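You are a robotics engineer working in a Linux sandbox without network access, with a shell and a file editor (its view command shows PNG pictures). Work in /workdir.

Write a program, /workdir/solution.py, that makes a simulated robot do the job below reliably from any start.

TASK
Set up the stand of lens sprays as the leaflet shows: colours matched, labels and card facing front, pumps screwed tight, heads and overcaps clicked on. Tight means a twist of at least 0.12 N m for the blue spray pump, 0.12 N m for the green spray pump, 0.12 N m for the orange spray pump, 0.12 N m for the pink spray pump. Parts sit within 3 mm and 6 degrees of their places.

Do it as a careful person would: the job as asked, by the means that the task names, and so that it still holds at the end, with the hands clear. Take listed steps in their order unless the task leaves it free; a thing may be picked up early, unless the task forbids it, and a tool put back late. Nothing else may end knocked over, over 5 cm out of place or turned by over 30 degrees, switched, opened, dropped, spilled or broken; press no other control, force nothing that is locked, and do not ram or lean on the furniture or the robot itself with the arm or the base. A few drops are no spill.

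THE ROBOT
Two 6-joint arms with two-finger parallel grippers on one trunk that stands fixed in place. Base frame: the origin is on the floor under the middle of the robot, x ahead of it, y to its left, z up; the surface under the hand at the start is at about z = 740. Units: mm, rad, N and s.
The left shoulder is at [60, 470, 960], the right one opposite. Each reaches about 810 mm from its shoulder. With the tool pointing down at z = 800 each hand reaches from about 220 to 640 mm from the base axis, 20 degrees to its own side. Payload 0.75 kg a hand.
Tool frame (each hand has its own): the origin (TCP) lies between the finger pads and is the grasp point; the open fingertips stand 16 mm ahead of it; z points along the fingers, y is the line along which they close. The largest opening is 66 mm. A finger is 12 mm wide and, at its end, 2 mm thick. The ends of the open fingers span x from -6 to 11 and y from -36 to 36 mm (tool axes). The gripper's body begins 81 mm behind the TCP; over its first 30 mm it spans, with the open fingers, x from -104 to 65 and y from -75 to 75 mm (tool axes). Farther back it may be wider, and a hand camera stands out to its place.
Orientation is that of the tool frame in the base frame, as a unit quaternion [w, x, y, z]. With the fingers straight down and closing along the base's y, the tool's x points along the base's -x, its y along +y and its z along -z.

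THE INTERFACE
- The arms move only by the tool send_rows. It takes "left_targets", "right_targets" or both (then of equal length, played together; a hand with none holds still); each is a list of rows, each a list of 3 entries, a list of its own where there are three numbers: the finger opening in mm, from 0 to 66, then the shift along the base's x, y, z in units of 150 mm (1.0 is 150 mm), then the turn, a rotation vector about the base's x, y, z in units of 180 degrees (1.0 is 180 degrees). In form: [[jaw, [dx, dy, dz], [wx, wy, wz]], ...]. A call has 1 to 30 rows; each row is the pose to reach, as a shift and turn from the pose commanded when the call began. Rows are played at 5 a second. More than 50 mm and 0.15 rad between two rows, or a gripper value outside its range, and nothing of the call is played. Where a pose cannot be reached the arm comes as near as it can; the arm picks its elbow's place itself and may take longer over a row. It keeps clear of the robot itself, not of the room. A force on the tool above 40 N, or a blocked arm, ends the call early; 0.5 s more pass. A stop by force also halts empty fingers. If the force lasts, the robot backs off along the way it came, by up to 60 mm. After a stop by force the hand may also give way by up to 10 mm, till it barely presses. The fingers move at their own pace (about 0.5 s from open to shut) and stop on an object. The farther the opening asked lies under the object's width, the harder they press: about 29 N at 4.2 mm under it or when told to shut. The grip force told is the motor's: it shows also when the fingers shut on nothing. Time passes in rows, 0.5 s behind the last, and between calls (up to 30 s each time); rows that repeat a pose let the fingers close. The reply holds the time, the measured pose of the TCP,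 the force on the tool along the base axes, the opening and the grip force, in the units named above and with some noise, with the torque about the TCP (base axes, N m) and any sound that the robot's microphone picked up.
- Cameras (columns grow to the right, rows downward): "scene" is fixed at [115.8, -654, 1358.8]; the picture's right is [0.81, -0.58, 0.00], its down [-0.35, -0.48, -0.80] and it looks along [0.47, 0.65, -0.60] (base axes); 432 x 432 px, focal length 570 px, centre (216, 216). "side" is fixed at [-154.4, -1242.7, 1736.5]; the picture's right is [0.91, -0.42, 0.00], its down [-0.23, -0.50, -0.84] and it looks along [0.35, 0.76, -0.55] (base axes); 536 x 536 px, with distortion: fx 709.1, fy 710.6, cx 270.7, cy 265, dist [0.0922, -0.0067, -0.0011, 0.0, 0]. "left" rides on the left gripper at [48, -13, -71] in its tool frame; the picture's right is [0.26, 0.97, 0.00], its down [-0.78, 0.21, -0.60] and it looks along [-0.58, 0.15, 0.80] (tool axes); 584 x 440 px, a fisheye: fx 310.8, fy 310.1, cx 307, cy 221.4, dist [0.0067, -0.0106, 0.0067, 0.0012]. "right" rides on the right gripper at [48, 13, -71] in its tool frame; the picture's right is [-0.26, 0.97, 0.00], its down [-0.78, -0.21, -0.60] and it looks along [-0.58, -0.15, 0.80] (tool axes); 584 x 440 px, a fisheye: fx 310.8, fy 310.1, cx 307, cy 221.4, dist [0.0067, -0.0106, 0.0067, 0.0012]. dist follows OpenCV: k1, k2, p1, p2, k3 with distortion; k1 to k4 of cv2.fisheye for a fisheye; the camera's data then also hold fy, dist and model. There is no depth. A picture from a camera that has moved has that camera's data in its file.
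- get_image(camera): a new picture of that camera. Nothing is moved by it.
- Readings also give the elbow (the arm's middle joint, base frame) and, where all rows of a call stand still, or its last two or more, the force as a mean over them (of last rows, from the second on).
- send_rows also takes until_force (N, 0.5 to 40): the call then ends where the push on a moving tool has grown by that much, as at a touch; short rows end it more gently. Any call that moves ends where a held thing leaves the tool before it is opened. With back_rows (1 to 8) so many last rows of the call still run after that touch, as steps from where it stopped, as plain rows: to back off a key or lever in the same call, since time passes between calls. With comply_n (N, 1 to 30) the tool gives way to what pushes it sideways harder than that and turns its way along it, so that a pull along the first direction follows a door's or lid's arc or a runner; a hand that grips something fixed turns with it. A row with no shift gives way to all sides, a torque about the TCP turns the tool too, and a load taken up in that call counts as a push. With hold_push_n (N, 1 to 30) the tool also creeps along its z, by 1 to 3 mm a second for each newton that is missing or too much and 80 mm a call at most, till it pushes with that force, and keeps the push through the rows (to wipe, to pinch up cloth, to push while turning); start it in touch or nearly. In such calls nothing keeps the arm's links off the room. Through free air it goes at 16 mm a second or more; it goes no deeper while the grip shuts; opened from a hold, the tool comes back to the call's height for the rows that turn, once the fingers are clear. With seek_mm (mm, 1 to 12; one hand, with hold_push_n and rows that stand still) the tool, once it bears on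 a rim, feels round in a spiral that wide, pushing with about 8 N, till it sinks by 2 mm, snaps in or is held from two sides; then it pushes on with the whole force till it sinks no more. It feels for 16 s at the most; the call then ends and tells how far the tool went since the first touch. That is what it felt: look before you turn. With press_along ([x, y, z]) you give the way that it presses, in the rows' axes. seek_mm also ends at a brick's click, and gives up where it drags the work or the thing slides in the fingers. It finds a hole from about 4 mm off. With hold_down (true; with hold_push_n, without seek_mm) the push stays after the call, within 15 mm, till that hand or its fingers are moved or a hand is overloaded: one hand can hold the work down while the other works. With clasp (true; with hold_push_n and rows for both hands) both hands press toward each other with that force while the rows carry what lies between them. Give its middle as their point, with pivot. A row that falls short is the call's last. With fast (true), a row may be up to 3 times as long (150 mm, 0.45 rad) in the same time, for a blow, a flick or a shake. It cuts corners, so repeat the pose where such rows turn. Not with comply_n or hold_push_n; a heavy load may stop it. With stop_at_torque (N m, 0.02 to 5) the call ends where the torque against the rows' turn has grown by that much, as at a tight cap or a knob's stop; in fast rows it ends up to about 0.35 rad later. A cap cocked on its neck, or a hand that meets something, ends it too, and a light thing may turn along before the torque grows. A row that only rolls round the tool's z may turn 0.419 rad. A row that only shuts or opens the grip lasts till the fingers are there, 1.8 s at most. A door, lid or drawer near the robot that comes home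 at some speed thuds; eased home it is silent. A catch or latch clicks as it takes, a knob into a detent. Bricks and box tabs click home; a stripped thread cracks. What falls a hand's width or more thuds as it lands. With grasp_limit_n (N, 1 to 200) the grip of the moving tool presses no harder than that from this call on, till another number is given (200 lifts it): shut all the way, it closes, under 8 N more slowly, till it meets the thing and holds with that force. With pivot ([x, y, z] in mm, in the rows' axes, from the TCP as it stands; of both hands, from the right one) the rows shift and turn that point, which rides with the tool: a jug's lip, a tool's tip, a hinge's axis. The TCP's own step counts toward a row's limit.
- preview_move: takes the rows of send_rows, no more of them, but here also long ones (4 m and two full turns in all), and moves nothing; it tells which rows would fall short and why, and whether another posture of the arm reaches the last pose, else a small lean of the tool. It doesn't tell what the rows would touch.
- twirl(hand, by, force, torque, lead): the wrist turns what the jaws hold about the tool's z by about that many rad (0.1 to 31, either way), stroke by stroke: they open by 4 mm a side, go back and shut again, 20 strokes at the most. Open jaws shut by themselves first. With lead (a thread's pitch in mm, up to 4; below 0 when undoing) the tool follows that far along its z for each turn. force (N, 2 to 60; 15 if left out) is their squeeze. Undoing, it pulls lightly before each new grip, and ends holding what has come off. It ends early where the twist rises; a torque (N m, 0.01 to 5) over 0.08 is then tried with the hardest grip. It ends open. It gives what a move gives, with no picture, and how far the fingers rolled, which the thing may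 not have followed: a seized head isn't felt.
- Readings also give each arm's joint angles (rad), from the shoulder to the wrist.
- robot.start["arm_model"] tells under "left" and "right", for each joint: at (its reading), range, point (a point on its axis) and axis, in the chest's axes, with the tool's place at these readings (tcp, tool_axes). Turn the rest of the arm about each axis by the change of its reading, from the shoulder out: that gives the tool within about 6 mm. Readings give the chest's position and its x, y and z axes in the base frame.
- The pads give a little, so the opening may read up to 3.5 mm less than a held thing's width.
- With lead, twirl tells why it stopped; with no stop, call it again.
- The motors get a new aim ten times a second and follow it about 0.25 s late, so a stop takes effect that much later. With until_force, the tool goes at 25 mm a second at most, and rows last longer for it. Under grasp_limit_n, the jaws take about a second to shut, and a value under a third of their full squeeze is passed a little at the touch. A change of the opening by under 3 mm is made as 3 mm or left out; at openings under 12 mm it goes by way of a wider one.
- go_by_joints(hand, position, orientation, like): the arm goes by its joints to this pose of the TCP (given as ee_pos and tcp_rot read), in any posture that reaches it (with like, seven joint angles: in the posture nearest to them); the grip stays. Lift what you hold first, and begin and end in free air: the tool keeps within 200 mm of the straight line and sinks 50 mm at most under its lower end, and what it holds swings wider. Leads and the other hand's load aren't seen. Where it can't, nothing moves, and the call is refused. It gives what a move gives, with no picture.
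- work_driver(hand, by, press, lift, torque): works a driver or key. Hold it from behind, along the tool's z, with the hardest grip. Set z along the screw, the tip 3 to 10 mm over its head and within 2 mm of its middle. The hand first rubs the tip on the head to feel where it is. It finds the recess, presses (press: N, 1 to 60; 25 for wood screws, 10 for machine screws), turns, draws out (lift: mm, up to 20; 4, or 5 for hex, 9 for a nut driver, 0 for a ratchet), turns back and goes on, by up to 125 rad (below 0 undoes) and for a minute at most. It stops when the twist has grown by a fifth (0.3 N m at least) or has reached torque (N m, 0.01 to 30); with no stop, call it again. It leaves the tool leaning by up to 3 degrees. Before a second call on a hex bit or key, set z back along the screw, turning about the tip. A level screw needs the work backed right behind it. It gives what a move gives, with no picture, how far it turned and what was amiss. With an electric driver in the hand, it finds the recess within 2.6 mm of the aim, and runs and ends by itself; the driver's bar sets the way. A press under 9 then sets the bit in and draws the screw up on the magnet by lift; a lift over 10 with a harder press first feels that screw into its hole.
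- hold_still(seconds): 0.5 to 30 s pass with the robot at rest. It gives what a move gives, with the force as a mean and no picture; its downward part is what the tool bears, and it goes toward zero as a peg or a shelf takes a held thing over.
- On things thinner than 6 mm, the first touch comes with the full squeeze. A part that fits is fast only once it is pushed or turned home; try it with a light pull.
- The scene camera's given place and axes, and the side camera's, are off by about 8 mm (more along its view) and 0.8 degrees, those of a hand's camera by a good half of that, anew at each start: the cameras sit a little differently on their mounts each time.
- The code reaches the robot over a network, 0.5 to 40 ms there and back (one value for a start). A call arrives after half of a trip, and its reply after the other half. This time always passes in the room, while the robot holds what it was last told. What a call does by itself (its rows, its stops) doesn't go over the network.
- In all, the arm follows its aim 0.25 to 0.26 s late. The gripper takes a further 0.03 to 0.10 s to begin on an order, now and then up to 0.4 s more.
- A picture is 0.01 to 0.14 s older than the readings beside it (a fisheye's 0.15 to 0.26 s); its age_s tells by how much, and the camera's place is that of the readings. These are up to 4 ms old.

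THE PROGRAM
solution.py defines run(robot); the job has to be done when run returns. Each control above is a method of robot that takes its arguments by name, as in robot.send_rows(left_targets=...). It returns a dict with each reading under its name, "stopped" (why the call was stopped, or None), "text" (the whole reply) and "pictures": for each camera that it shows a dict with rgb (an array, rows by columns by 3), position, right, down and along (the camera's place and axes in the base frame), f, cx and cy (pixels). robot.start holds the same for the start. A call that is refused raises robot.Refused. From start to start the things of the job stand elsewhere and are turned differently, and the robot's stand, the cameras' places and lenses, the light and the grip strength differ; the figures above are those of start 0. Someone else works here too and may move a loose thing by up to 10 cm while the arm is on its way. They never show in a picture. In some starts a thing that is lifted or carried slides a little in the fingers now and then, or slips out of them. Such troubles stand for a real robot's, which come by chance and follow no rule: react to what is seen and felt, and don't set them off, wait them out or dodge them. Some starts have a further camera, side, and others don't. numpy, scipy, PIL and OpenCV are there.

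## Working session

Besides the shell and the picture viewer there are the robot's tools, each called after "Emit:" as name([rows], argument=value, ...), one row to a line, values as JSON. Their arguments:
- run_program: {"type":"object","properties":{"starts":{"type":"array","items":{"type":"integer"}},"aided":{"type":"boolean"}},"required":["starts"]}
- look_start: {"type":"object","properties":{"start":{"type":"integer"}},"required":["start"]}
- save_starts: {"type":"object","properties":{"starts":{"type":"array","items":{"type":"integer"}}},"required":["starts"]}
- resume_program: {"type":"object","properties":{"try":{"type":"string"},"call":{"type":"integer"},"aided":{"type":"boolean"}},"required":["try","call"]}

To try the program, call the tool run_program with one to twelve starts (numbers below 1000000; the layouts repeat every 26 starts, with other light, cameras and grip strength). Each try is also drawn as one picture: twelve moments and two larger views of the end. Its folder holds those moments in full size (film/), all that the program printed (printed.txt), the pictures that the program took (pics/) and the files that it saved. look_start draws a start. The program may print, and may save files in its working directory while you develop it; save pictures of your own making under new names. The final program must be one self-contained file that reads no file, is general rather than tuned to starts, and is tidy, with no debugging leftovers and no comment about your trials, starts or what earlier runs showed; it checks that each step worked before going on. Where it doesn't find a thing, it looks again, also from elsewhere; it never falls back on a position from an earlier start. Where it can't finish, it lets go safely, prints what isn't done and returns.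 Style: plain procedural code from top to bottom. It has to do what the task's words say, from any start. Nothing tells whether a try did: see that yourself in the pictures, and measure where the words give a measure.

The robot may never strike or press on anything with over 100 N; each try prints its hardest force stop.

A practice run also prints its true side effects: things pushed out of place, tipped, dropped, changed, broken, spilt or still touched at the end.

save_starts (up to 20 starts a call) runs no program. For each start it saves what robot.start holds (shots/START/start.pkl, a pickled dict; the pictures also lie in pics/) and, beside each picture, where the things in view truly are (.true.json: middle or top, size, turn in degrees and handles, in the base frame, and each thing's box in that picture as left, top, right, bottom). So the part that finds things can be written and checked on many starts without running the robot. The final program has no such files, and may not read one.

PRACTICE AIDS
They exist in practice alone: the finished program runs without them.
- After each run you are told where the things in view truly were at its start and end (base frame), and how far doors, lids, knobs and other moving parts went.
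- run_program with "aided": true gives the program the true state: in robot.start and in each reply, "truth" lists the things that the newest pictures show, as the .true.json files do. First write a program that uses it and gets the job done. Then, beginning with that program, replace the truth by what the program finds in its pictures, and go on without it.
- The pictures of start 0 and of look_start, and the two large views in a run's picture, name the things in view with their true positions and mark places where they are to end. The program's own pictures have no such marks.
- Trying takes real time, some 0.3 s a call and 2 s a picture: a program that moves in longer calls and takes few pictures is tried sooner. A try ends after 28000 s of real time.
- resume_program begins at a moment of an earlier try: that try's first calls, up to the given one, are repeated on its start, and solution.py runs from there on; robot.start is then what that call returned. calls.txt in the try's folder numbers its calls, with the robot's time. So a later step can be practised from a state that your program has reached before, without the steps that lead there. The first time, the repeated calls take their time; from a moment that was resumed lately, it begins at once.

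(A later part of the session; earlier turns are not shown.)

```bash
cd /workdir; wc src/*.py; cat mk.sh dev/stop.py dev/j.py; cat src/a_arm.py src/b_move.py
```

```text
   139    718   5050 src/a_arm.py
   224   1441  10647 src/b_move.py
   169   1015   8919 src/c_cam.py
   140    941   6982 src/d_shape.py
   151   1224   9356 src/e_see.py
   153   1144   8482 src/f_plan.py
   153   1245   8688 src/g_grasp.py
   339   2223  17099 src/h_find.py
   439   2821  22539 src/i_ops.py
   372   2132  17325 src/j_job.py
    58    221   2144 src/k_run.py
  2337  15125 117231 total
#!/bin/bash
cd /workdir; cat src/[a-y]_*.py dev/dbg.py dev/common.py "$@" > solution.py; python3 -m py_compile solution.py
STOP=None; MOST=14
def ONLY(parts): return COLOURS

def run(robot):
  try:
    if 'SAVED' in globals():
        restore(robot); job(robot,STATE['parts'],STATE['done'])
    else: job(robot)
  except Enough: print("enough")
  finally: dump()
"""Sets up the stand of lens sprays: bottles, pumps, heads, overcaps and header card."""
import cv2
import numpy as np
from scipy import sparse
from scipy.sparse.csgraph import connected_components
from scipy.spatial import ConvexHull
from scipy.spatial.transform import Rotation

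# ---------------------------------------------------------------- frames and arm geometry
# A pose is a 4 x 4 matrix in the base frame; lengths are in mm, angles in rad.

HANDS = ("left", "right")
SIDE = {"left": -1.0, "right": 1.0}
OTHER = {"left": "right", "right": "left"}
UPPER_ARM, FOREARM, TOOL_LENGTH, ELBOW_BEND = 305.85, 300.0, 199.7, 0.196
TOOL_AXES = np.array([[0.0, 0, 1], [0, 1, 0], [-1, 0, 0]])
# the joint angles that moves are planned in, and the wider stops that the motors' aim is kept in
JOINT_LOW = np.array([-1.2, -1.0, 0.44, -2.0, 0.25, -2.9])
JOINT_HIGH = np.array([2.6, 1.2, 2.75, 2.0, 2.1, 2.9])
JOINT_STOPS = np.array([[-2.9, -1.7, 0.3, -2.9, -1.7, -2.95], [2.9, 1.218, 3.0, 2.9, 2.17, 2.95]])
UP, FRONT = np.array([0.0, 0, 1]), np.array([-1.0, 0, 0])
DEG = np.pi / 180

STATE = {}


class Failed(Exception):
    """A step could not be done."""


def turn(axis, angle):
    """Rotation matrices about the x (0), y (1) or z (2) axis."""
    angle = np.asarray(angle, float)
    i, j = (axis + 1) % 3, (axis + 2) % 3
    rot = np.zeros(angle.shape + (3, 3))
    rot[..., axis, axis] = 1
    rot[..., i, i] = rot[..., j, j] = np.cos(angle)
    rot[..., j, i] = np.sin(angle)
    rot[..., i, j] = -np.sin(angle)
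    return rot


def pose(place=(0, 0, 0), rot=np.eye(3)):
    place = np.asarray(place, float)
    frame = np.zeros(np.broadcast_shapes(place.shape[:-1], rot.shape[:-2]) + (4, 4))
    frame[..., :3, :3], frame[..., :3, 3], frame[..., 3, 3] = rot, place, 1
    return frame


def inverse(frame):
    return np.linalg.inv(frame)


def moved(frame, shift):
    return pose(frame[..., :3, 3] + shift, frame[..., :3, :3])


def apply(frame, points):
    return np.asarray(points, float) @ frame[..., :3, :3].swapaxes(-1, -2) + (
        frame[..., None, :3, 3] if np.ndim(points) > 1 else frame[..., :3, 3])


def rotvec(rot):
    return Rotation.from_matrix(rot).as_rotvec()


def spin(vector):
    return Rotation.from_rotvec(vector).as_matrix()


def norm(vectors):
    return np.linalg.norm(vectors, axis=-1)


def unit(vectors):
    return vectors / (norm(vectors)[..., None] + 1e-12)


def wrap(angle):
    return (angle + np.pi) % (2 * np.pi) - np.pi


def aimed(heading, pitch, roll=0.0):
    """Tool axes with the fingers pointing along a heading and pitched down."""
    return turn(2, heading) @ turn(1, pitch) @ turn(0, roll) @ TOOL_AXES


def shoulder(hand):
    return np.array([60.0, -470 * SIDE[hand], 960])


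def linkage(hand, q):
    """Tool pose, joint places and joint axes for one or many sets of six joint angles."""
    side, q = SIDE[hand], np.moveaxis(np.asarray(q, float), -1, 0)
    waist = turn(2, side * q[0])
    base = shoulder(hand) + 0 * waist[..., 2]
    elbow = base + (waist @ turn(1, q[1] + ELBOW_BEND))[..., 2] * UPPER_ARM
    fore = waist @ turn(1, q[1] + q[2] - np.pi / 2)
    wrist = elbow + fore[..., 0] * FOREARM
    bent = fore @ turn(0, side * q[3]) @ turn(1, q[4])
    tool = pose(wrist + bent[..., 0] * TOOL_LENGTH, bent @ turn(0, side * q[5]) @ TOOL_AXES)
    places = np.stack([base, base, elbow, wrist, wrist, wrist], -2)
    axes = np.stack([side * waist[..., 2], waist[..., 1], waist[..., 1],
                     side * fore[..., 0], bent[..., 1], side * bent[..., 0]], -2)
    return tool, places, axes


def forward(hand, q):
    return linkage(hand, q)[0]


def jacobian(hand, q, point):
    """Shift of a point on the tool and turn of the tool for each joint's turn."""
    _, places, axes = linkage(hand, q)
    return np.vstack([np.cross(axes, point - places).T, axes.T])


def solve_joints(hand, tool):
    """Joint angles for one or many tool poses; a pose out of reach gives a stretched arm."""
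    side, rot = SIDE[hand], tool[..., :3, :3]
    wrist = tool[..., :3, 3] - rot[..., 2] * TOOL_LENGTH - shoulder(hand)
    cosine = (norm(wrist) ** 2 - UPPER_ARM ** 2 - FOREARM ** 2) / (2 * UPPER_ARM * FOREARM)
    bend = np.arccos(np.clip(cosine, -1, 0.99))
    waist = np.arctan2(wrist[..., 1], wrist[..., 0])
    lean = np.arctan2(norm(wrist[..., :2]), wrist[..., 2]) - np.arctan2(
        FOREARM * np.sin(bend), UPPER_ARM + FOREARM * np.cos(bend))
    rest = (turn(2, waist) @ turn(1, lean + bend - np.pi / 2)).swapaxes(-1, -2) @ rot @ TOOL_AXES.T
    return np.stack([side * waist, lean - ELBOW_BEND, bend + ELBOW_BEND,
                     side * np.arctan2(rest[..., 1, 0], -rest[..., 2, 0]),
                     np.arccos(np.clip(rest[..., 0, 0], -1, 1)),
                     side * np.arctan2(rest[..., 0, 1], rest[..., 0, 2])], -1)


def joint_room(hand, tool):
    """How far the joint nearest to its limit is from it (below 0: out of reach)."""
    q = solve_joints(hand, tool) - STATE["offset"][hand]
    return np.minimum(q - JOINT_LOW, JOINT_HIGH - q).min(-1)


# ---------------------------------------------------------------- moving the soft arms
# Joint angles here are true ones: the reading plus the calibrated offset. The motors' aim
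# lies beyond them by the sag under gravity, the friction and a bias that is learnt on the way.

FRICTION = np.array([0.0012, 0.012, 0.005, 0.0035, 0.005, 0.003])
STIFFNESS = np.array([400.0, 250, 220, 150, 100, 20]) * 1000


def call(name, **arguments):
    try:
        reply = getattr(STATE["robot"], name)(**arguments)
    except STATE["robot"].Refused as refusal:
        raise Failed(f"{name} was refused: {refusal}")
    if "left_ee_pos" in reply:
        STATE["reading"] = reply
    heard = reply["text"].partition("heard:")[2]
    STATE["snaps"] = max(STATE["snaps"] + ("snap" in heard) - ("pop" in heard), 0)
    return reply


def read_arm(hand, reading):
    """Joint angles and tool pose as the motors report them."""
    q = np.array(reading[hand + "_joint angles"], float)[[0, 1, 3, 4, 5, 6]]
    return q, pose(reading[hand + "_ee_pos"], forward(hand, q)[:3, :3])


def joints(hand):
    return read_arm(hand, STATE["reading"])[0] + STATE["offset"][hand]


def tool_pose(hand, reading=None):
    q, tool = read_arm(hand, reading or STATE["reading"])
    return moved(forward(hand, q + STATE["offset"][hand]), tool[:3, 3] - forward(hand, q)[:3, 3])


def opening(hand):
    return STATE["reading"][hand + "_grip_width"]


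def sag(hand, q):
    tool, _, axes = linkage(hand, q)
    lever = axes @ np.cross(tool[:3, 2], -UP)
    fore = np.cos(q[1] + q[2] - np.pi / 2)
    return np.array([0, 16 * (np.sin(q[1] + ELBOW_BEND) + 0.6 * fore + 0.15 * lever[1]),
                     7 * (fore + 0.25 * lever[2]), 10 * lever[3], 6 * lever[4], 0]) / 1000


def play(hand, aims, jaw=None, pace=30.0, rest=0, **options):
    """Takes the motors' aim through joint angles, at so many mm a row."""
    if jaw is not None:
        STATE["jaw"][hand] = float(np.clip(jaw, 0, 66))
    path = [STATE["aim"][hand]]
    for aim in np.clip(np.reshape(aims, (-1, 6)), *JOINT_STOPS):
        line = np.linspace(path[-1], aim, 9)
        tools = forward(hand, line)
        turns = norm(rotvec(tools[1:, :3, :3] @ tools[:-1, :3, :3].swapaxes(1, 2)))
        rows = max(8 * norm(np.diff(tools[:, :3, 3], axis=0)).max() / pace, 8 * turns.max() / 0.14,
                   np.abs(aim - path[-1]).max() / 0.2, 1)
        path += list(np.linspace(path[-1], aim, int(np.ceil(rows)) + 1)[1:])
    path = path[1:] + [path[-1]] * rest
    for part in np.array_split(np.array(path), (len(path) + 23) // 24):
        begin, tools = forward(hand, STATE["aim"][hand]), forward(hand, part)
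        shifts = (tools[:, :3, 3] - begin[:3, 3]) / 150
        turns = rotvec(tools[:, :3, :3] @ begin[:3, :3].T) / np.pi
        rows = [[STATE["jaw"][hand], s.tolist(), t.tolist()] for s, t in zip(shifts, turns)]
        reply = call("send_rows", **{hand + "_targets": rows}, **options)
        if reply["stopped"] or "out of reach" in reply["text"]:
            resume(hand)
            raise Failed(f"the {hand} arm was stopped: {reply['stopped'] or 'out of reach'}")
        STATE["aim"][hand] = part[-1]


def resume(hand):
    """Gives the motors a known aim, at the place where the arm is."""
    q = joints(hand)
    STATE["aim"][hand], STATE["drag"][hand], STATE["known"][hand] = q - STATE["offset"][hand], np.zeros(6), False
    aim = np.clip(STATE["aim"][hand] - sag(hand, q) + STATE["bias"][hand], *JOINT_STOPS)
    tool = forward(hand, aim)
    call("go_by_joints", hand=hand, position=tool[:3, 3].tolist(),
         orientation=np.roll(Rotation.from_matrix(tool[:3, :3]).as_quat(), 1).tolist(),
         like=np.insert(aim, 2, 0).tolist())
    STATE["aim"][hand], STATE["known"][hand] = aim, True


def drive(hand, path, force=None, point=None, **options):
    """Goes through true joint angles; with a force, the arm leans on a point with it."""
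    aims, last, drag = [], joints(hand), STATE["drag"][hand]
    for q in path:
        drag = np.where(np.abs(q - last) > 0.0012, np.sign(q - last), drag)
        aim = q - STATE["offset"][hand] - sag(hand, q) + FRICTION * drag + STATE["bias"][hand]
        if force is not None:
            aim = aim + jacobian(hand, q, point)[:3].T @ force / STIFFNESS
        aims.append(aim)
        last = q
    STATE["drag"][hand] = drag
    play(hand, aims, **options)


def learn_bias(hand):
    """After a move in free air: what the aim holds beyond sag and friction."""
    q = joints(hand)
    bias = STATE["aim"][hand] - q + STATE["offset"][hand] + sag(hand, q) - FRICTION * STATE["drag"][hand]
    STATE["bias"][hand] = np.clip(bias, -0.035, 0.035)


def line_to(hand, goal, step=12.0):
    """Joint angles along the straight way to a tool pose."""
    begin = tool_pose(hand)
    shift, twist = goal[:3, 3] - begin[:3, 3], rotvec(goal[:3, :3] @ begin[:3, :3].T)
    share = np.linspace(0, 1, int(max(norm(shift) / step, norm(twist) / 0.1)) + 2)[1:, None]
    tools = pose(begin[:3, 3] + share * shift, spin(share * twist) @ begin[:3, :3])
    path = np.clip(solve_joints(hand, tools), *(JOINT_STOPS + STATE["offset"][hand]))
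    if norm((forward(hand, path) - tools)[:, :3, 3]).max() > 15 or path[:, 4].min() < 0.05:
        raise Failed(f"the {hand} arm cannot reach along its way")
    return path


def slide(hand, goal, step=12.0, **options):
    drive(hand, line_to(hand, goal, step), **options)
    learn_bias(hand)


def miss_at(hand, goal, spot, height=None):
    """How far a spot of the tool, and the tool's turn, are off a goal once the shoulder has swung it to a height."""
    tool = tool_pose(hand)
    miss = np.r_[apply(tool, spot) - apply(goal, spot), rotvec(tool[:3, :3] @ goal[:3, :3].T)]
    swing = jacobian(hand, joints(hand), apply(tool, spot))[:, 1]
    return miss if height is None else miss + swing * (height - miss[2]) / swing[2]


def nudge(hand, change, sinking):
    """Changes the motors' aim a little, and by the friction where a light joint turns back or the shoulder begins to sink."""
    drag = np.where(np.abs(change) > (0.0003, np.inf, np.inf, 0.0008, 0.0008, 0.003), np.sign(change), STATE["drag"][hand])
    drag[1] = 1 if sinking else drag[1]
    aim = STATE["aim"][hand] + change + 0.7 * FRICTION * (drag - STATE["drag"][hand])
    STATE["drag"][hand] = drag
    play(hand, [aim], pace=4)


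def steer(hand, spot, miss, drop, follow):
    """One small step: the shoulder drops, the other joints follow by their own measure, the light ones undo a miss."""
    slopes, light = jacobian(hand, joints(hand), apply(tool_pose(hand), spot)), [0, 3, 4, 5]
    weight, change = np.r_[3, 3, 0.5, np.full(3, 70.0)], np.zeros(6)
    part = slopes[:, light] * weight[:, None]
    change[light] = -np.linalg.solve(part.T @ part + 150 * np.eye(4), part.T @ (miss * weight * (1, 1, 0, 1, 1, 1)))
    whole = slopes * np.repeat([1, 300], 3)[:, None]
    plumb = np.linalg.solve(whole.T @ whole + np.diag([0, 0, 2500, 0, 0, 0]), -whole[2])
    change += plumb * follow
    change[1] -= (drop + follow * slopes[2] @ plumb) / slopes[2, 1]
    nudge(hand, change, drop)


def descend(hand, goal, spot, entry=0.0, lowest=0.0, step=4.0, within=0.45):
    """Lowers a spot of the tool along the plumb line through its goal, steering it to the entry.

    It bears on something when it lags more than the sticky shoulder usually makes it.
    Returns the height over the goal at which it ends.
    """
    lag, usual, waited, hover = 0.0, None, 0, max(entry + 2, lowest)
    level = height = miss_at(hand, goal, spot)[2]
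    trace = []
    for _ in range(60):
        near, guided = entry - 1.5 < height < entry + 5, height < entry - 0.5
        miss = miss_at(hand, goal, spot, entry if near else level)
        astray = not guided and norm(miss[:2]) > within
        wait = astray and height < hover + 1.5 and waited < 7
        bears = lag - (4.0 if usual is None else usual) > (4.5 if height < entry + 2 else 15)
        skids = guided and lowest < 0 and norm(miss[:2]) > 6
        if bears or skids or STATE["snaps"] or (height < lowest + 0.8 and not wait):
            break
        drop = 0 if wait else min(step, height - (hover if height > hover + 1.5 else lowest))
        follow, level = (0, entry) if near else (level - height + drop / 2, height - drop / 2)
        steer(hand, spot, 0.8 * miss * astray, drop, follow)
        sunk = height - miss_at(hand, goal, spot)[2]
        if drop and sunk > max(0.4 * drop, 0.9):
            usual = max(lag, lag + drop - sunk, -np.inf if usual is None else usual)
        lag, waited, height = lag + (drop - sunk) * (drop > 0), waited + wait, height - sunk
        trace.append("(%.1f)%.1f/%.1f" % (norm(miss[:2]), drop, sunk))
    note("    desc", " ".join(trace), miss[:2], round(height, 1), "STOP" * bool(bears), "SKID" * bool(skids))
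    return height


def rub(hand, goal, spot):
    """Moves a spot that bears on a rim round its goal in a growing spiral; tells whether it sinks."""
    height = miss_at(hand, goal, spot)[2]
    trace = []
    for step in range(24):
        aside = turn(2, step * 50 * DEG)[:, 0] * (0.8 + 0.12 * step)
        steer(hand, spot, 0.8 * miss_at(hand, moved(goal, aside), spot), 0.2, 0)
        trace.append("%.1f,%.1f,%.1f" % tuple(miss_at(hand, goal, spot)[:3]))
        if miss_at(hand, goal, spot)[2] < height - 1.5:
            break
    note("    RUB", step, round(height, 1), " ".join(trace), STATE["reading"][hand + "_wrist_force"])
    return miss_at(hand, goal, spot)[2] < height - 1.5


def lift(hand, height):
    """Draws the hand straight up, unless its load snaps on; no joint is sent on ahead of those that stick."""
    begin = tool_pose(hand)
    drive(hand, line_to(hand, moved(begin, 4 * UP)), pace=4)
    for _ in range(int(height / 5) + 7):
        risen = (tool_pose(hand) - begin)[2, 3]
        note("   lift", (tool_pose(hand) - begin)[:3, 3], rotvec(tool_pose(hand)[:3, :3] @ begin[:3, :3].T) / DEG)
        if STATE["snaps"]:
            return
        if risen > height - 3:
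            return learn_bias(hand)
        play(hand, [STATE["aim"][hand] + 0.85 * (solve_joints(hand, moved(begin, (risen + 7) * UP)) - joints(hand))], pace=4)
    raise Failed(f"the {hand} hand's load is stuck")


def set_jaw(hand, jaw, **options):
    play(hand, [], jaw=jaw, rest=3, **options)


def take_over(robot):
    STATE.update(robot=robot, reading=robot.start, things={}, lens={}, known={}, snaps=0)
    for name in ("offset", "mount", "aim", "drag", "bias"):
        STATE[name] = {hand: np.zeros(6) for hand in HANDS}
    STATE["jaw"] = {hand: 66.0 for hand in HANDS}
    for hand in HANDS:
        resume(hand)
```

```bash
cd /workdir; cat src/i_ops.py
```

```text
# ---------------------------------------------------------------- taking and setting down

GRIP = {"bottle": 20, "pump": 20, "head": 200, "cap": 200, "card": 200}
TIPS = {"bottle": (0.35, 0.7, 1.05), "pump": (0.35, 0.7), "head": (0.3,), "cap": (0.35,), "card": (0.15, 0.3)}
# narrow places on a thing's way down: its height over the seat there, the height on the thing of the
# part that has to enter, the height to go on to, and how low and how near the middle it is once through
GATES = {"bottle": [(20, 0, -5, 5, 4)], "pump": [(62, -50, 15, 57, 7), (12, 0, -1, 9, 3.5)],
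         "head": [(6.9, 0, -2, 5.6, 3.4)], "cap": [(22.2, 0, 8, 14, 5)]}


def fit_resting(thing, views, wide=4.0, high=1.5):
    """Measures where a thing rests; what it sits on is measured first, with all things on it at their seats."""
    if thing.get("base"):
        fit_resting(thing["base"], views, *((1.0, 0.7) if thing["base"].get("base") else (3.0, 2.0)))
    elif thing["kind"] == "stand":
        thing["pose"] = moved(thing["pose"], 0.3 * (the("mat")["pose"] - thing["pose"])[2, 3] * UP)
        for rider in riders(thing):
            rider["pose"] = rider["base"]["pose"] @ rider["seat"]
    b = thing["pose"]
    lean, yaw = 0.02 * (thing["kind"] == "card"), (0.04 if thing["kind"] in HOLDS else 0.006) * wide * has_heading(thing)
    quality = fit(thing, views, [wide, wide, high, lean, lean, yaw], max(2 * wide, 3))
    note("rest fit", name_of(thing), quality, thing["pose"][:3, 3] - b[:3, 3], rotvec(thing["pose"][:3, :3] @ b[:3, :3].T)[2] / DEG)
    return quality


def has_slipped_out(thing):
    return opening(thing["hand"]) < thing["width"] - max(1.2, 0.2 * thing["width"])


def fit_held(thing, views):
    """Measures how a thing sits in the fingers, which it may have slid, rolled or tipped in."""
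    if has_slipped_out(thing):
        raise Failed(f"the {name_of(thing)} has slipped out")
    begin, pad, is_card = thing["pose"], PAD + (0, 0, 8), thing["kind"] == "card"
    swivel = 0.07 * (thing["kind"] in ("head", "bottle") and thing["width"] < 20)
    near, far = ([1.5, 0.4, 1.5, 0.02, 0.05, 0.02], 4), ([4, 0.4, 4, 0.02, 0.2, 0.02], 10)
    if is_card:
        near, far = ([1.5, 1.5, 1.5, 0.012, 0.015, 0.012], 4), ([8, 3, 8, 0.03, 0.08, 0.03], 22)
    rolled = [begin @ pose(rot=turn(2, side * angle)) for angle in (0.25, 0.5, 0.8) for side in (1, -1) if swivel]
    tipped = [begin @ pose(7 * UP)] + [pose(pad, turn(1, side * angle)) @ pose(-pad) @ begin for angle in TIPS[thing["kind"]] for side in (1, -1)]
    # where to start, how to search, by how much the result has to be better, and the quality that makes the trial needless
    starts = [(begin, far, 0.12, 0.5)] + [(frame, near, 0.12, 0.46) for frame in rolled]
    starts += [(frame, far, 0.12, 0.46) if is_card else (frame, far, 0.2, 0.3) for frame in tipped]
    trials = [(fit(thing, views, *near, swivel), 0.0, thing["pose"])]
    for frame, search, margin, enough in starts:
        if max(trial[0] - trial[1] for trial in trials) < enough:
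            thing["pose"] = frame
            trials.append((fit(thing, views, *search, swivel), margin, thing["pose"]))
    quality, _, thing["pose"] = max(trials, key=lambda trial: trial[0] - trial[1])
    note("held fit", name_of(thing), np.array([trial[0] for trial in trials]), thing["pose"][:3, 3] - begin[:3, 3], rotvec(thing["pose"][:3, :3] @ begin[:3, :3].T) / DEG)
    return quality


def grip(hand, force):
    play(hand, [], jaw=0, rest=7, grasp_limit_n=force)
    return opening(hand)


def is_free(hand, tool, jaw=None, margin=8.0):
    return joint_room(hand, tool) > 0 and clearance(hand, tool[None], jaw)[0] > margin


def close_in(hand, thing, grasp, jaw):
    """Brings the open fingers round a thing, and measures its place on the way."""
    begin, views, is_card = place_of(thing), [], thing["kind"] == "card"
    tool = begin @ grasp
    if is_card:
        stops = [moved(backed_off(tool, 2), -aside * begin[:3, 0]) for aside in (80, 40)] + [backed_off(tool, 1.2)]
    else:
        stops = [backed_off(tool, 2.5), backed_off(tool, 1.2)]
    for stop in [stop for stop in stops if is_free(hand, stop, jaw, 3)] or [backed_off(tool)]:
        travel(hand, moved(stop, (place_of(thing) - begin)[:3, 3]), jaw=jaw)
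        views.append(look(hand))
        quality = (fit_held if thing.get("hand") else fit_resting)(thing, views if is_card else views[-1:])
        if quality < 0.18:
            raise Failed(f"the {name_of(thing)} is not where it was")
    slide(hand, moved(backed_off(place_of(thing) @ grasp, 0.3), 8 * UP), pace=12, rest=1)
    if not is_card and fit_resting(thing, [views[-1], look(hand)], 2) < 0.6 * quality:
        raise Failed(f"the {name_of(thing)} is no longer where it was")
    slide(hand, moved(place_of(thing) @ grasp, 4 * UP), pace=6)
    descend(hand, place_of(thing) @ grasp, PAD + (0, 0, 10), within=0.8)


def take(thing, plan):
    """Grips a thing as planned; from the other hand, if that one holds it."""
    hand, kind, giver, askew = plan["hand"], thing["kind"], thing.get("hand"), plan["askew"]
    if not giver:
        park(OTHER[hand])
    close_in(hand, thing, plan["take"], plan["width"] + (32 if askew else 26 if kind == "card" else 12))
    in_hand, home = inverse(tool_pose(hand)) @ place_of(thing), place_of(thing)
    if askew and not is_upright(thing):
        lever = home[:3, 2] * np.clip(3 * (plan["spot"] - SHAPES[kind][0]["middle"])[2], -28, 28)
        drive(hand, line_to(hand, moved(tool_pose(hand), np.sin(askew) * np.cross(UP, turn(2, askew) @ lever)), 3), pace=3)
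    width = grip(hand, 12 if askew and kind == "card" else GRIP[kind])
    note("width", width, STATE["reading"][hand + "_gripper_force"])
    if not max(plan["width"] - 4, 1) < width < plan["width"] + 2.5 + (45 if kind == "card" else 12) * abs(askew):
        raise Failed(f"the fingers did not close on the {name_of(thing)}")
    thing.update(pose=in_hand, hand=hand, base=None, home=home, error=np.zeros(3), ready=False, width=min(width, plan["width"] - 1))
    centre_in_hand(thing, plan)
    if giver:
        withdraw(giver, 30)
    elif kind == "card":
        lift_card(thing, askew)
    else:
        lift(hand, LIFT[kind])
        fit_held(thing, [look(hand)])


def lift_card(card, askew):
    """Lifts the card out of its groove till it lies flat between the fingers; if it jams, it is let down again."""
    hand, begin = card["hand"], tool_pose(card["hand"])
    try:
        lift(hand, LIFT["card"])
        while opening(hand) > 5 and (place_of(card) - card["home"])[2, 3] < 70:
            lift(hand, 20)
    except Failed:
        drive(hand, line_to(hand, begin, 3), pace=3)
        let_go(card)
        card.update(pose=card["home"], sure=False)
        raise
    if askew:
        grip(hand, GRIP["card"])
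        note("width", opening(hand))
        fit_held(card, watch(OTHER[hand], apply(place_of(card), [60 * UP, 150 * UP]), [card], toward=FRONT + 0.5 * UP, away=270))


def centre_in_hand(thing, plan):
    """The closing fingers centre a thing between them and square it to their faces."""
    nominal, now = inverse(plan["grasp"]), thing["pose"]
    contact = apply(plan["grasp"], PAD + (0, 0, 8))
    rot = turn(1, rotvec(now[:3, :3] @ nominal[:3, :3].T)[1]) @ nominal[:3, :3]
    thing["pose"] = pose(apply(now, contact) * (1, 0, 1) + (0, PAD[1], 0) - rot @ contact, rot)


def withdraw(hand, jaw):
    """Opens the fingers and backs off as far as there is room."""
    set_jaw(hand, jaw)
    for tool in [backed_off(tool_pose(hand), share) for share in (1.3, 1, 0.6)] + [moved(tool_pose(hand), 25 * UP)]:
        if joint_room(hand, tool) > -0.05:
            return slide(hand, tool, pace=8, rest=1)


def make_room(hand):
    """Parks the other hand, if it is empty and can get away."""
    try:
        if not load_of(OTHER[hand]):
            park(OTHER[hand])
    except Failed as trouble:
        print(trouble)


def let_go(thing, base=None):
    hand = thing["hand"]
    if base:
        make_room(hand)
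    drive(hand, [joints(hand)], pace=4)
    thing.update(pose=place_of(thing), hand=None)
    if base:
        seat_on(thing, base, inverse(base["pose"]) @ thing["pose"])
    withdraw(hand, thing["width"] + (22 if thing["kind"] == "card" else 12))
    return hand


def tool_for(thing, goal, height=0.0):
    return moved(goal @ inverse(thing["pose"]), height * UP)


def best_goal(thing, goals, height=20.0):
    """Of several goals for a held thing, the one that its hand reaches best; a head faces as nearly to the front as it can."""
    hand, tools = thing["hand"], tool_for(thing, np.reshape(goals, (-1, 4, 4)))
    room = np.minimum(joint_room(hand, tools), joint_room(hand, moved(tools, height * UP)))
    gap = np.full(len(tools), -np.inf)
    if (room > -0.08).any():
        gap[room > -0.08] = clearance(hand, tools[room > -0.08], opening(hand) + 10, loaded=False, alone=True)
    if not (gap > -2).any():
        raise Failed(f"the {name_of(thing)} cannot be brought to its place as it is held")
    reach, facing = solve_joints(hand, tools)[:, 2], np.array(goals)[:, 0, 0] * (thing["kind"] == "head")
    return goals[np.argmax(np.minimum(gap, 4) + 8 * np.minimum(room, 0.3) + 3 * np.minimum(reach, 1.2) + 60 * facing * (room > 0))]


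def set_down(thing, goal, depth=0.0):
    """Sets a held thing down on the mat, or into a hole of some depth."""
    hand = thing["hand"]
    make_room(hand)
    travel(hand, tool_for(thing, goal, depth + 22))
    fit_held(thing, [look(hand)])
    slide(hand, tool_for(thing, goal, depth + 9), pace=6)
    descend(hand, tool_for(thing, goal), apply(thing["pose"], -depth * UP), depth or 4, -6, 3, 0.6 if depth else 2)
    let_go(thing)
    thing["pose"] = pose(thing["pose"][:3, 3], goal[:3, :3])
    if fit_resting(thing, [look(hand)], 3, 2) < 0.2:
        thing["sure"] = False


def line_up(thing, base, seat, rot, height):
    """Brings a held thing right over its seat on a base, as the hand's camera sees both."""
    hand = thing["hand"]
    above = tool_for(thing, pose(apply(base["pose"], seat), rot), height + 15)
    back = moved(above, 6 * UP - 28 * unit(above[:3, 2] * (1, 1, 0)))
    travel(hand, back if is_free(hand, back, margin=3) else moved(above, 10 * UP))
    views = [look(hand)]
    fit_held(thing, views)
    fit_resting(base, views, *((1, 1) if base.get("base") else (3, 2)))
    goal = best_goal(thing, [pose(apply(base["pose"], seat), rot)], height)
    slide(hand, tool_for(thing, goal, height + 15), pace=10, rest=1)
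    return goal


def stand_by(thing, base, point, sinking):
    """Brings the free hand's camera to the side of a held thing; tells whether it sees a point from there."""
    hand, watcher = thing["hand"], OTHER[thing["hand"]]
    tool = tool_pose(hand)
    across = tool[:3, 1] * np.sign(tool[:3, 1] @ (shoulder(watcher) - point))
    return not load_of(watcher) and watch(watcher, np.array([point, point + 10 * UP]), [thing, base],
                                          [{"eye": tool @ STATE["lens"][hand]["mount"]}], across + 0.5 * UP, 130, sinking) != []


def look_from_side(thing, base, seat, tip, sight):
    """Measures with the other hand's camera by how much the holding hand's camera errs, mostly along its line of sight."""
    side, poses = look(OTHER[thing["hand"]]), [(other, other["pose"]) for other in STATE["things"].values()]
    point, place, in_stand = apply(place_of(thing), tip), apply(base["pose"], seat), not base.get("base")
    base_quality = fit_resting(base, [side], *((5, 2.5) if in_stand else (1, 1)))
    common, held, trials = apply(base["pose"], seat) - place, thing["pose"], []
    for guess in [common + thing["error"]] + [0 * UP] * in_stand:
        thing["pose"] = moved(held, guess @ tool_pose(thing["hand"])[:3, :3])
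        trials.append((fit(thing, [side], [2, 2, 2, 0.015, 0.015, 0.015], 6), apply(place_of(thing), tip) - point - common))
    (quality, shift), other_sight = max(trials, key=lambda trial: trial[0]), unit(point - side["eye"][:3, 3])
    for other, frame in poses:
        other["pose"] = frame
    if min(quality, base_quality) > 0.28:
        own = (0.5 if in_stand else 0.05) * np.eye(3) + 16 * np.outer(sight, sight)
        thing["error"] = own @ np.linalg.solve(own + 0.5 * np.eye(3) + 16 * np.outer(other_sight, other_sight), shift)
    note("  side", min(quality, base_quality), shift, "angle", np.arccos(sight @ other_sight) / DEG, "error", thing["error"])
    if in_stand and norm(thing["error"]) > 3.5:
        put(base, moved(base["pose"], -thing["error"]))
        thing["error"] = np.zeros(3)


def seen_goal(thing, base, seat, rot, tip, watched):
    """A held thing's goal as the cameras show it."""
    view = look(thing["hand"])
    if fit_held(thing, [view]) < 0.17:
        raise Failed(f"the {name_of(thing)} is not seen in the hand")
    if fit_resting(base, [view], *((1, 1) if base.get("base") else (2, 2))) < 0.15 and best_views(base, [view]):
        raise Failed(f"the {name_of(base)} is not where it was")
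    if watched:
        look_from_side(thing, base, seat, tip, unit(apply(place_of(thing), tip) - view["eye"][:3, 3]))
    return pose(apply(base["pose"], seat) - thing["error"], rot)


def press(hand, limit):
    """Leans down with the fingertips by steps of a few newtons, up to a force or till a snap is heard, and eases off."""
    begin = apply(tool_pose(hand), FINGERTIP)
    for _ in range(16):
        force = np.array(STATE["reading"][hand + "_wrist_force"])
        if STATE["snaps"] or force[2] > limit - 1 or norm(force) > 35 or norm(apply(tool_pose(hand), FINGERTIP) - begin) > 12:
            break
        push = jacobian(hand, joints(hand), begin)[:3].T @ (-(3.5 if norm(force) < 27 else 1.8) * UP) / STIFFNESS
        play(hand, [STATE["aim"][hand] + push], pace=3, rest=2)
        note("   press", apply(tool_pose(hand), FINGERTIP) - begin, STATE["reading"][hand + "_mean force"])
    drive(hand, [joints(hand)], pace=6)
    return force[2]


def pass_gate(thing, base, seat, goal, gate, watched, aside):
    """Centres a held thing just over a gate and lowers it; returns its goal and whether it got through."""
    hand, (entry, tip, lowest, passed, near) = thing["hand"], gate
    for _ in range(5):
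        descend(hand, tool_for(thing, moved(goal, aside)), apply(thing["pose"], tip * UP), entry, entry + 3.5)
        goal = seen_goal(thing, base, seat, goal[:3, :3], tip * UP, watched)
        miss = miss_at(hand, tool_for(thing, moved(goal, aside)), apply(thing["pose"], tip * UP), entry)
        note("  MISS", name_of(thing), miss[:2], (place_of(thing) - goal)[2, 3], miss[3:] / DEG)
        over = (place_of(thing) - goal)[2, 3] - entry
        if norm(miss[3:]) > 3.5 * DEG or norm(miss[:2]) > (2.5 if -1.5 < over < 1 else 5):
            lift(hand, 9)
            slide(hand, tool_for(thing, best_goal(thing, [goal], entry), entry + 12), pace=8)
        elif norm(miss[:2]) < 1.5 or over < -1:
            break
    for rubbed in (False, True):
        height = descend(hand, tool_for(thing, moved(goal, aside)), apply(thing["pose"], tip * UP), entry, lowest, min(entry / 3, 4))
        if STATE["snaps"]:
            return goal, True
        if height > lowest + 1 or thing["kind"] in ("head", "cap"):
            goal = seen_goal(thing, base, seat, goal[:3, :3], tip * UP, watched)
        miss = (place_of(thing) - goal)[:3, 3]
        note("  DOWN", name_of(thing), miss, STATE["reading"][hand + "_wrist_force"])
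        if miss[2] < passed and norm(miss[:2]) < (near if miss[2] < passed - 1.4 else near / 2):
            return goal, thing["kind"] != "head" or takes_stem(thing, base, goal, watched)
        if not rubbed and not tip and miss[2] > entry - 5:
            if not rub(hand, tool_for(thing, goal), thing["pose"][:3, 3]) and thing["kind"] in ("bottle", "pump"):
                break
    return goal, False


def takes_stem(head, pump, goal, watched):
    """Presses a held head; tells whether it snaps on or is at least well down the stem."""
    press(head["hand"], 26)
    if STATE["snaps"]:
        return True
    miss = (place_of(head) - seen_goal(head, pump, SEATS["head"], goal[:3, :3], 0 * UP, watched))[:3, 3]
    note("PRESSED", name_of(head), miss)
    return miss[2] < 3.6 and norm(miss[:2]) < 2


def insert(thing, base, seat, rot):
    """Lowers a held thing through its gates to a seat on a base; where it bears on a rim, it is lifted and tried anew."""
    hand, gates = thing["hand"], GATES[thing["kind"]]
    goal = line_up(thing, base, seat, rot, gates[0][0])
    watched = stand_by(thing, base, goal[:3, 3] + gates[-1][0] * UP, gates[0][0] + 15)
    note("WATCHED", watched)
    goal = seen_goal(thing, base, seat, goal[:3, :3], gates[0][1] * UP, watched)
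    ahead = unit(tool_pose(hand)[:3, 2] * (1, 1, 0))
    for gate in gates:
        for along, across in ((0, 0), (0, 0), (1, 0), (-1, 0), (0, 1), (0, -1)):
            goal, through = pass_gate(thing, base, seat, goal, gate, watched, along * ahead + across * np.cross(UP, ahead))
            if through or not draw_out(thing, gate[0] + 8 - (place_of(thing) - goal)[2, 3]):
                break
            slide(hand, tool_for(thing, goal, gate[0] + 11), pace=6)
        else:
            raise Failed(f"the {name_of(thing)} does not go into its place")


def pick_up(thing, goals):
    """Takes a thing in a grasp that suits one of its goals; where none does, it is set down on the way."""
    for stops in range(6):
        if thing.get("hand") and thing["ready"]:
            return
        if not thing["sure"]:
            inspect(thing)
        stations = way_stations(thing)
        if thing["sure"]:
            plan = plan_move(thing, goals, stations, makeshift=(6 if stops else 16) * (thing["kind"] == "head"))
        else:
            plan = plan_move(thing, [frame for frame in stations if norm(rotvec(frame[:3, :3] @ thing["pose"][:3, :3].T)) > 1])
        if plan is None:
            raise Failed(f"no way is found to move the {name_of(thing)}")
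        note("PLAN", name_of(thing), STATE["dbg"])
        take(thing, plan)
        thing["ready"] = plan["last"] and thing["sure"]
        if not thing["ready"]:
            set_down(thing, plan["goal"])
    raise Failed(f"the {name_of(thing)} could not be taken the right way round")


# ---------------------------------------------------------------- mishaps

def base_under(load):
    """The bottle or the pump on which a held part belongs, if the part is right over it."""
    base = STATE["things"].get(("bottle" if load["kind"] == "pump" else "pump", load["colour"]))
    if load["kind"] in SEATS and base and (np.abs(place_of(load)[:3, 3] - apply(base["pose"], SEATS[load["kind"]])) < (10, 10, 24)).all():
        return base
    return None


def has_come_along(bottle, shift, view):
    """Whether a picture shows a bottle shifted rather than at rest."""
    rest, qualities = bottle["pose"], []
    for frame in (moved(rest, shift), rest):
        put(bottle, frame)
        qualities.append(fit(bottle, [view], [1, 1, 1, 0.02, 0.02, 0.02], 3))
    put(bottle, rest)
    note("ALONG", np.array(qualities), shift)
    return qualities[0] > qualities[1] + 0.08


def draw_out(load, height):
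    """Lifts a held thing and tells whether it came free; if its bottle comes along, both are let down again."""
    hand, begin, engaged = load["hand"], place_of(load), base_under(load)
    if not STATE["snaps"]:
        lift(hand, 12 if engaged else max(height, 6))
    shift = (place_of(load) - begin)[:3, 3]
    if STATE["snaps"] or (engaged and has_come_along(the("bottle", load["colour"]), shift, look(hand))):
        drive(hand, line_to(hand, tool_for(load, begin), 3), pace=3)
        return False
    if height > shift[2] + 5:
        lift(hand, height - shift[2])
    return True


def put_aside(load):
    """Sets a held thing down where it can be taken anew: a pump in its rack, anything else on the mat."""
    if load["kind"] == "pump" and load["home"][2, 2] > 0.9:
        return set_down(load, best_goal(load, turned(load["home"], 15), LIFT["pump"]), 50)
    rot = place_of(load)[:3, :3]
    try:
        goal = best_goal(load, [moved(station, up * UP) for station in way_stations(load) for up in (0, 4)])
    except Failed:
        goal = best_goal(load, [resting(load["kind"], spot + 10 * UP, turn(2, yaw * DEG) @ rot)
                                for spot in free_spots(load) for yaw in range(0, 360, 30)])
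    set_down(load, goal)


def recover(keep):
    """Frees the hands after a mishap; the card stays held, and if asked, so does a part that is held right."""
    for hand in sorted(HANDS, key=lambda hand: load_of(hand) is None):
        load = load_of(hand)
        if load and has_slipped_out(load):
            base = base_under(load)
            load.update(pose=place_of(load), hand=None, sure=False)
            if base:
                seat_on(load, base, pose(SEATS[load["kind"]] + 3 * UP))
            elif load["kind"] != "card":
                load["pose"] = moved(load["pose"], (MAT_TOP + 15 - middle_of(load)[2]) * UP)
                STATE["things"].pop((load["kind"], load["colour"]))
        elif load:
            points, base = apply(place_of(load), outer_points(load)), base_under(load)
            height = next((up for up in range(0, 100, 8) if gaps(points + up * UP, 0, (load,)).min() > 5), 0)
            if height and not draw_out(load, height + 6):
                let_go(load, base)
        if not load_of(hand) and clearance(hand, tool_pose(hand)[None], alone=True)[0] < 10:
            withdraw(hand, max(opening(hand) + 12, STATE["jaw"][hand]))
    for load in filter(None, map(load_of, HANDS)):
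        if load["kind"] != "card" and not (keep and load["ready"]):
            put_aside(load)
    check_stand()


def attempt(step, thing, tries=4):
    """Does a step on a thing, if need be several times; tells whether it worked."""
    STATE["snaps"], worked = thing.get("snaps", 0), False
    for left in range(tries)[::-1]:
        try:
            step(thing)
            worked = True
            break
        except Failed as trouble:
            print(f"{name_of(thing)}: {trouble}")
            note("TROUBLE", step.__name__, BASE[0] + len(TEXTS))
        for _ in range(3):
            try:
                recover(left % 2 == 1)
                break
            except Failed as trouble:
                print(f"while freeing the hands: {trouble}")
        thing["sure"] = bool(thing.get("hand"))
    thing["snaps"], STATE["snaps"] = STATE["snaps"], 0
    return worked
```

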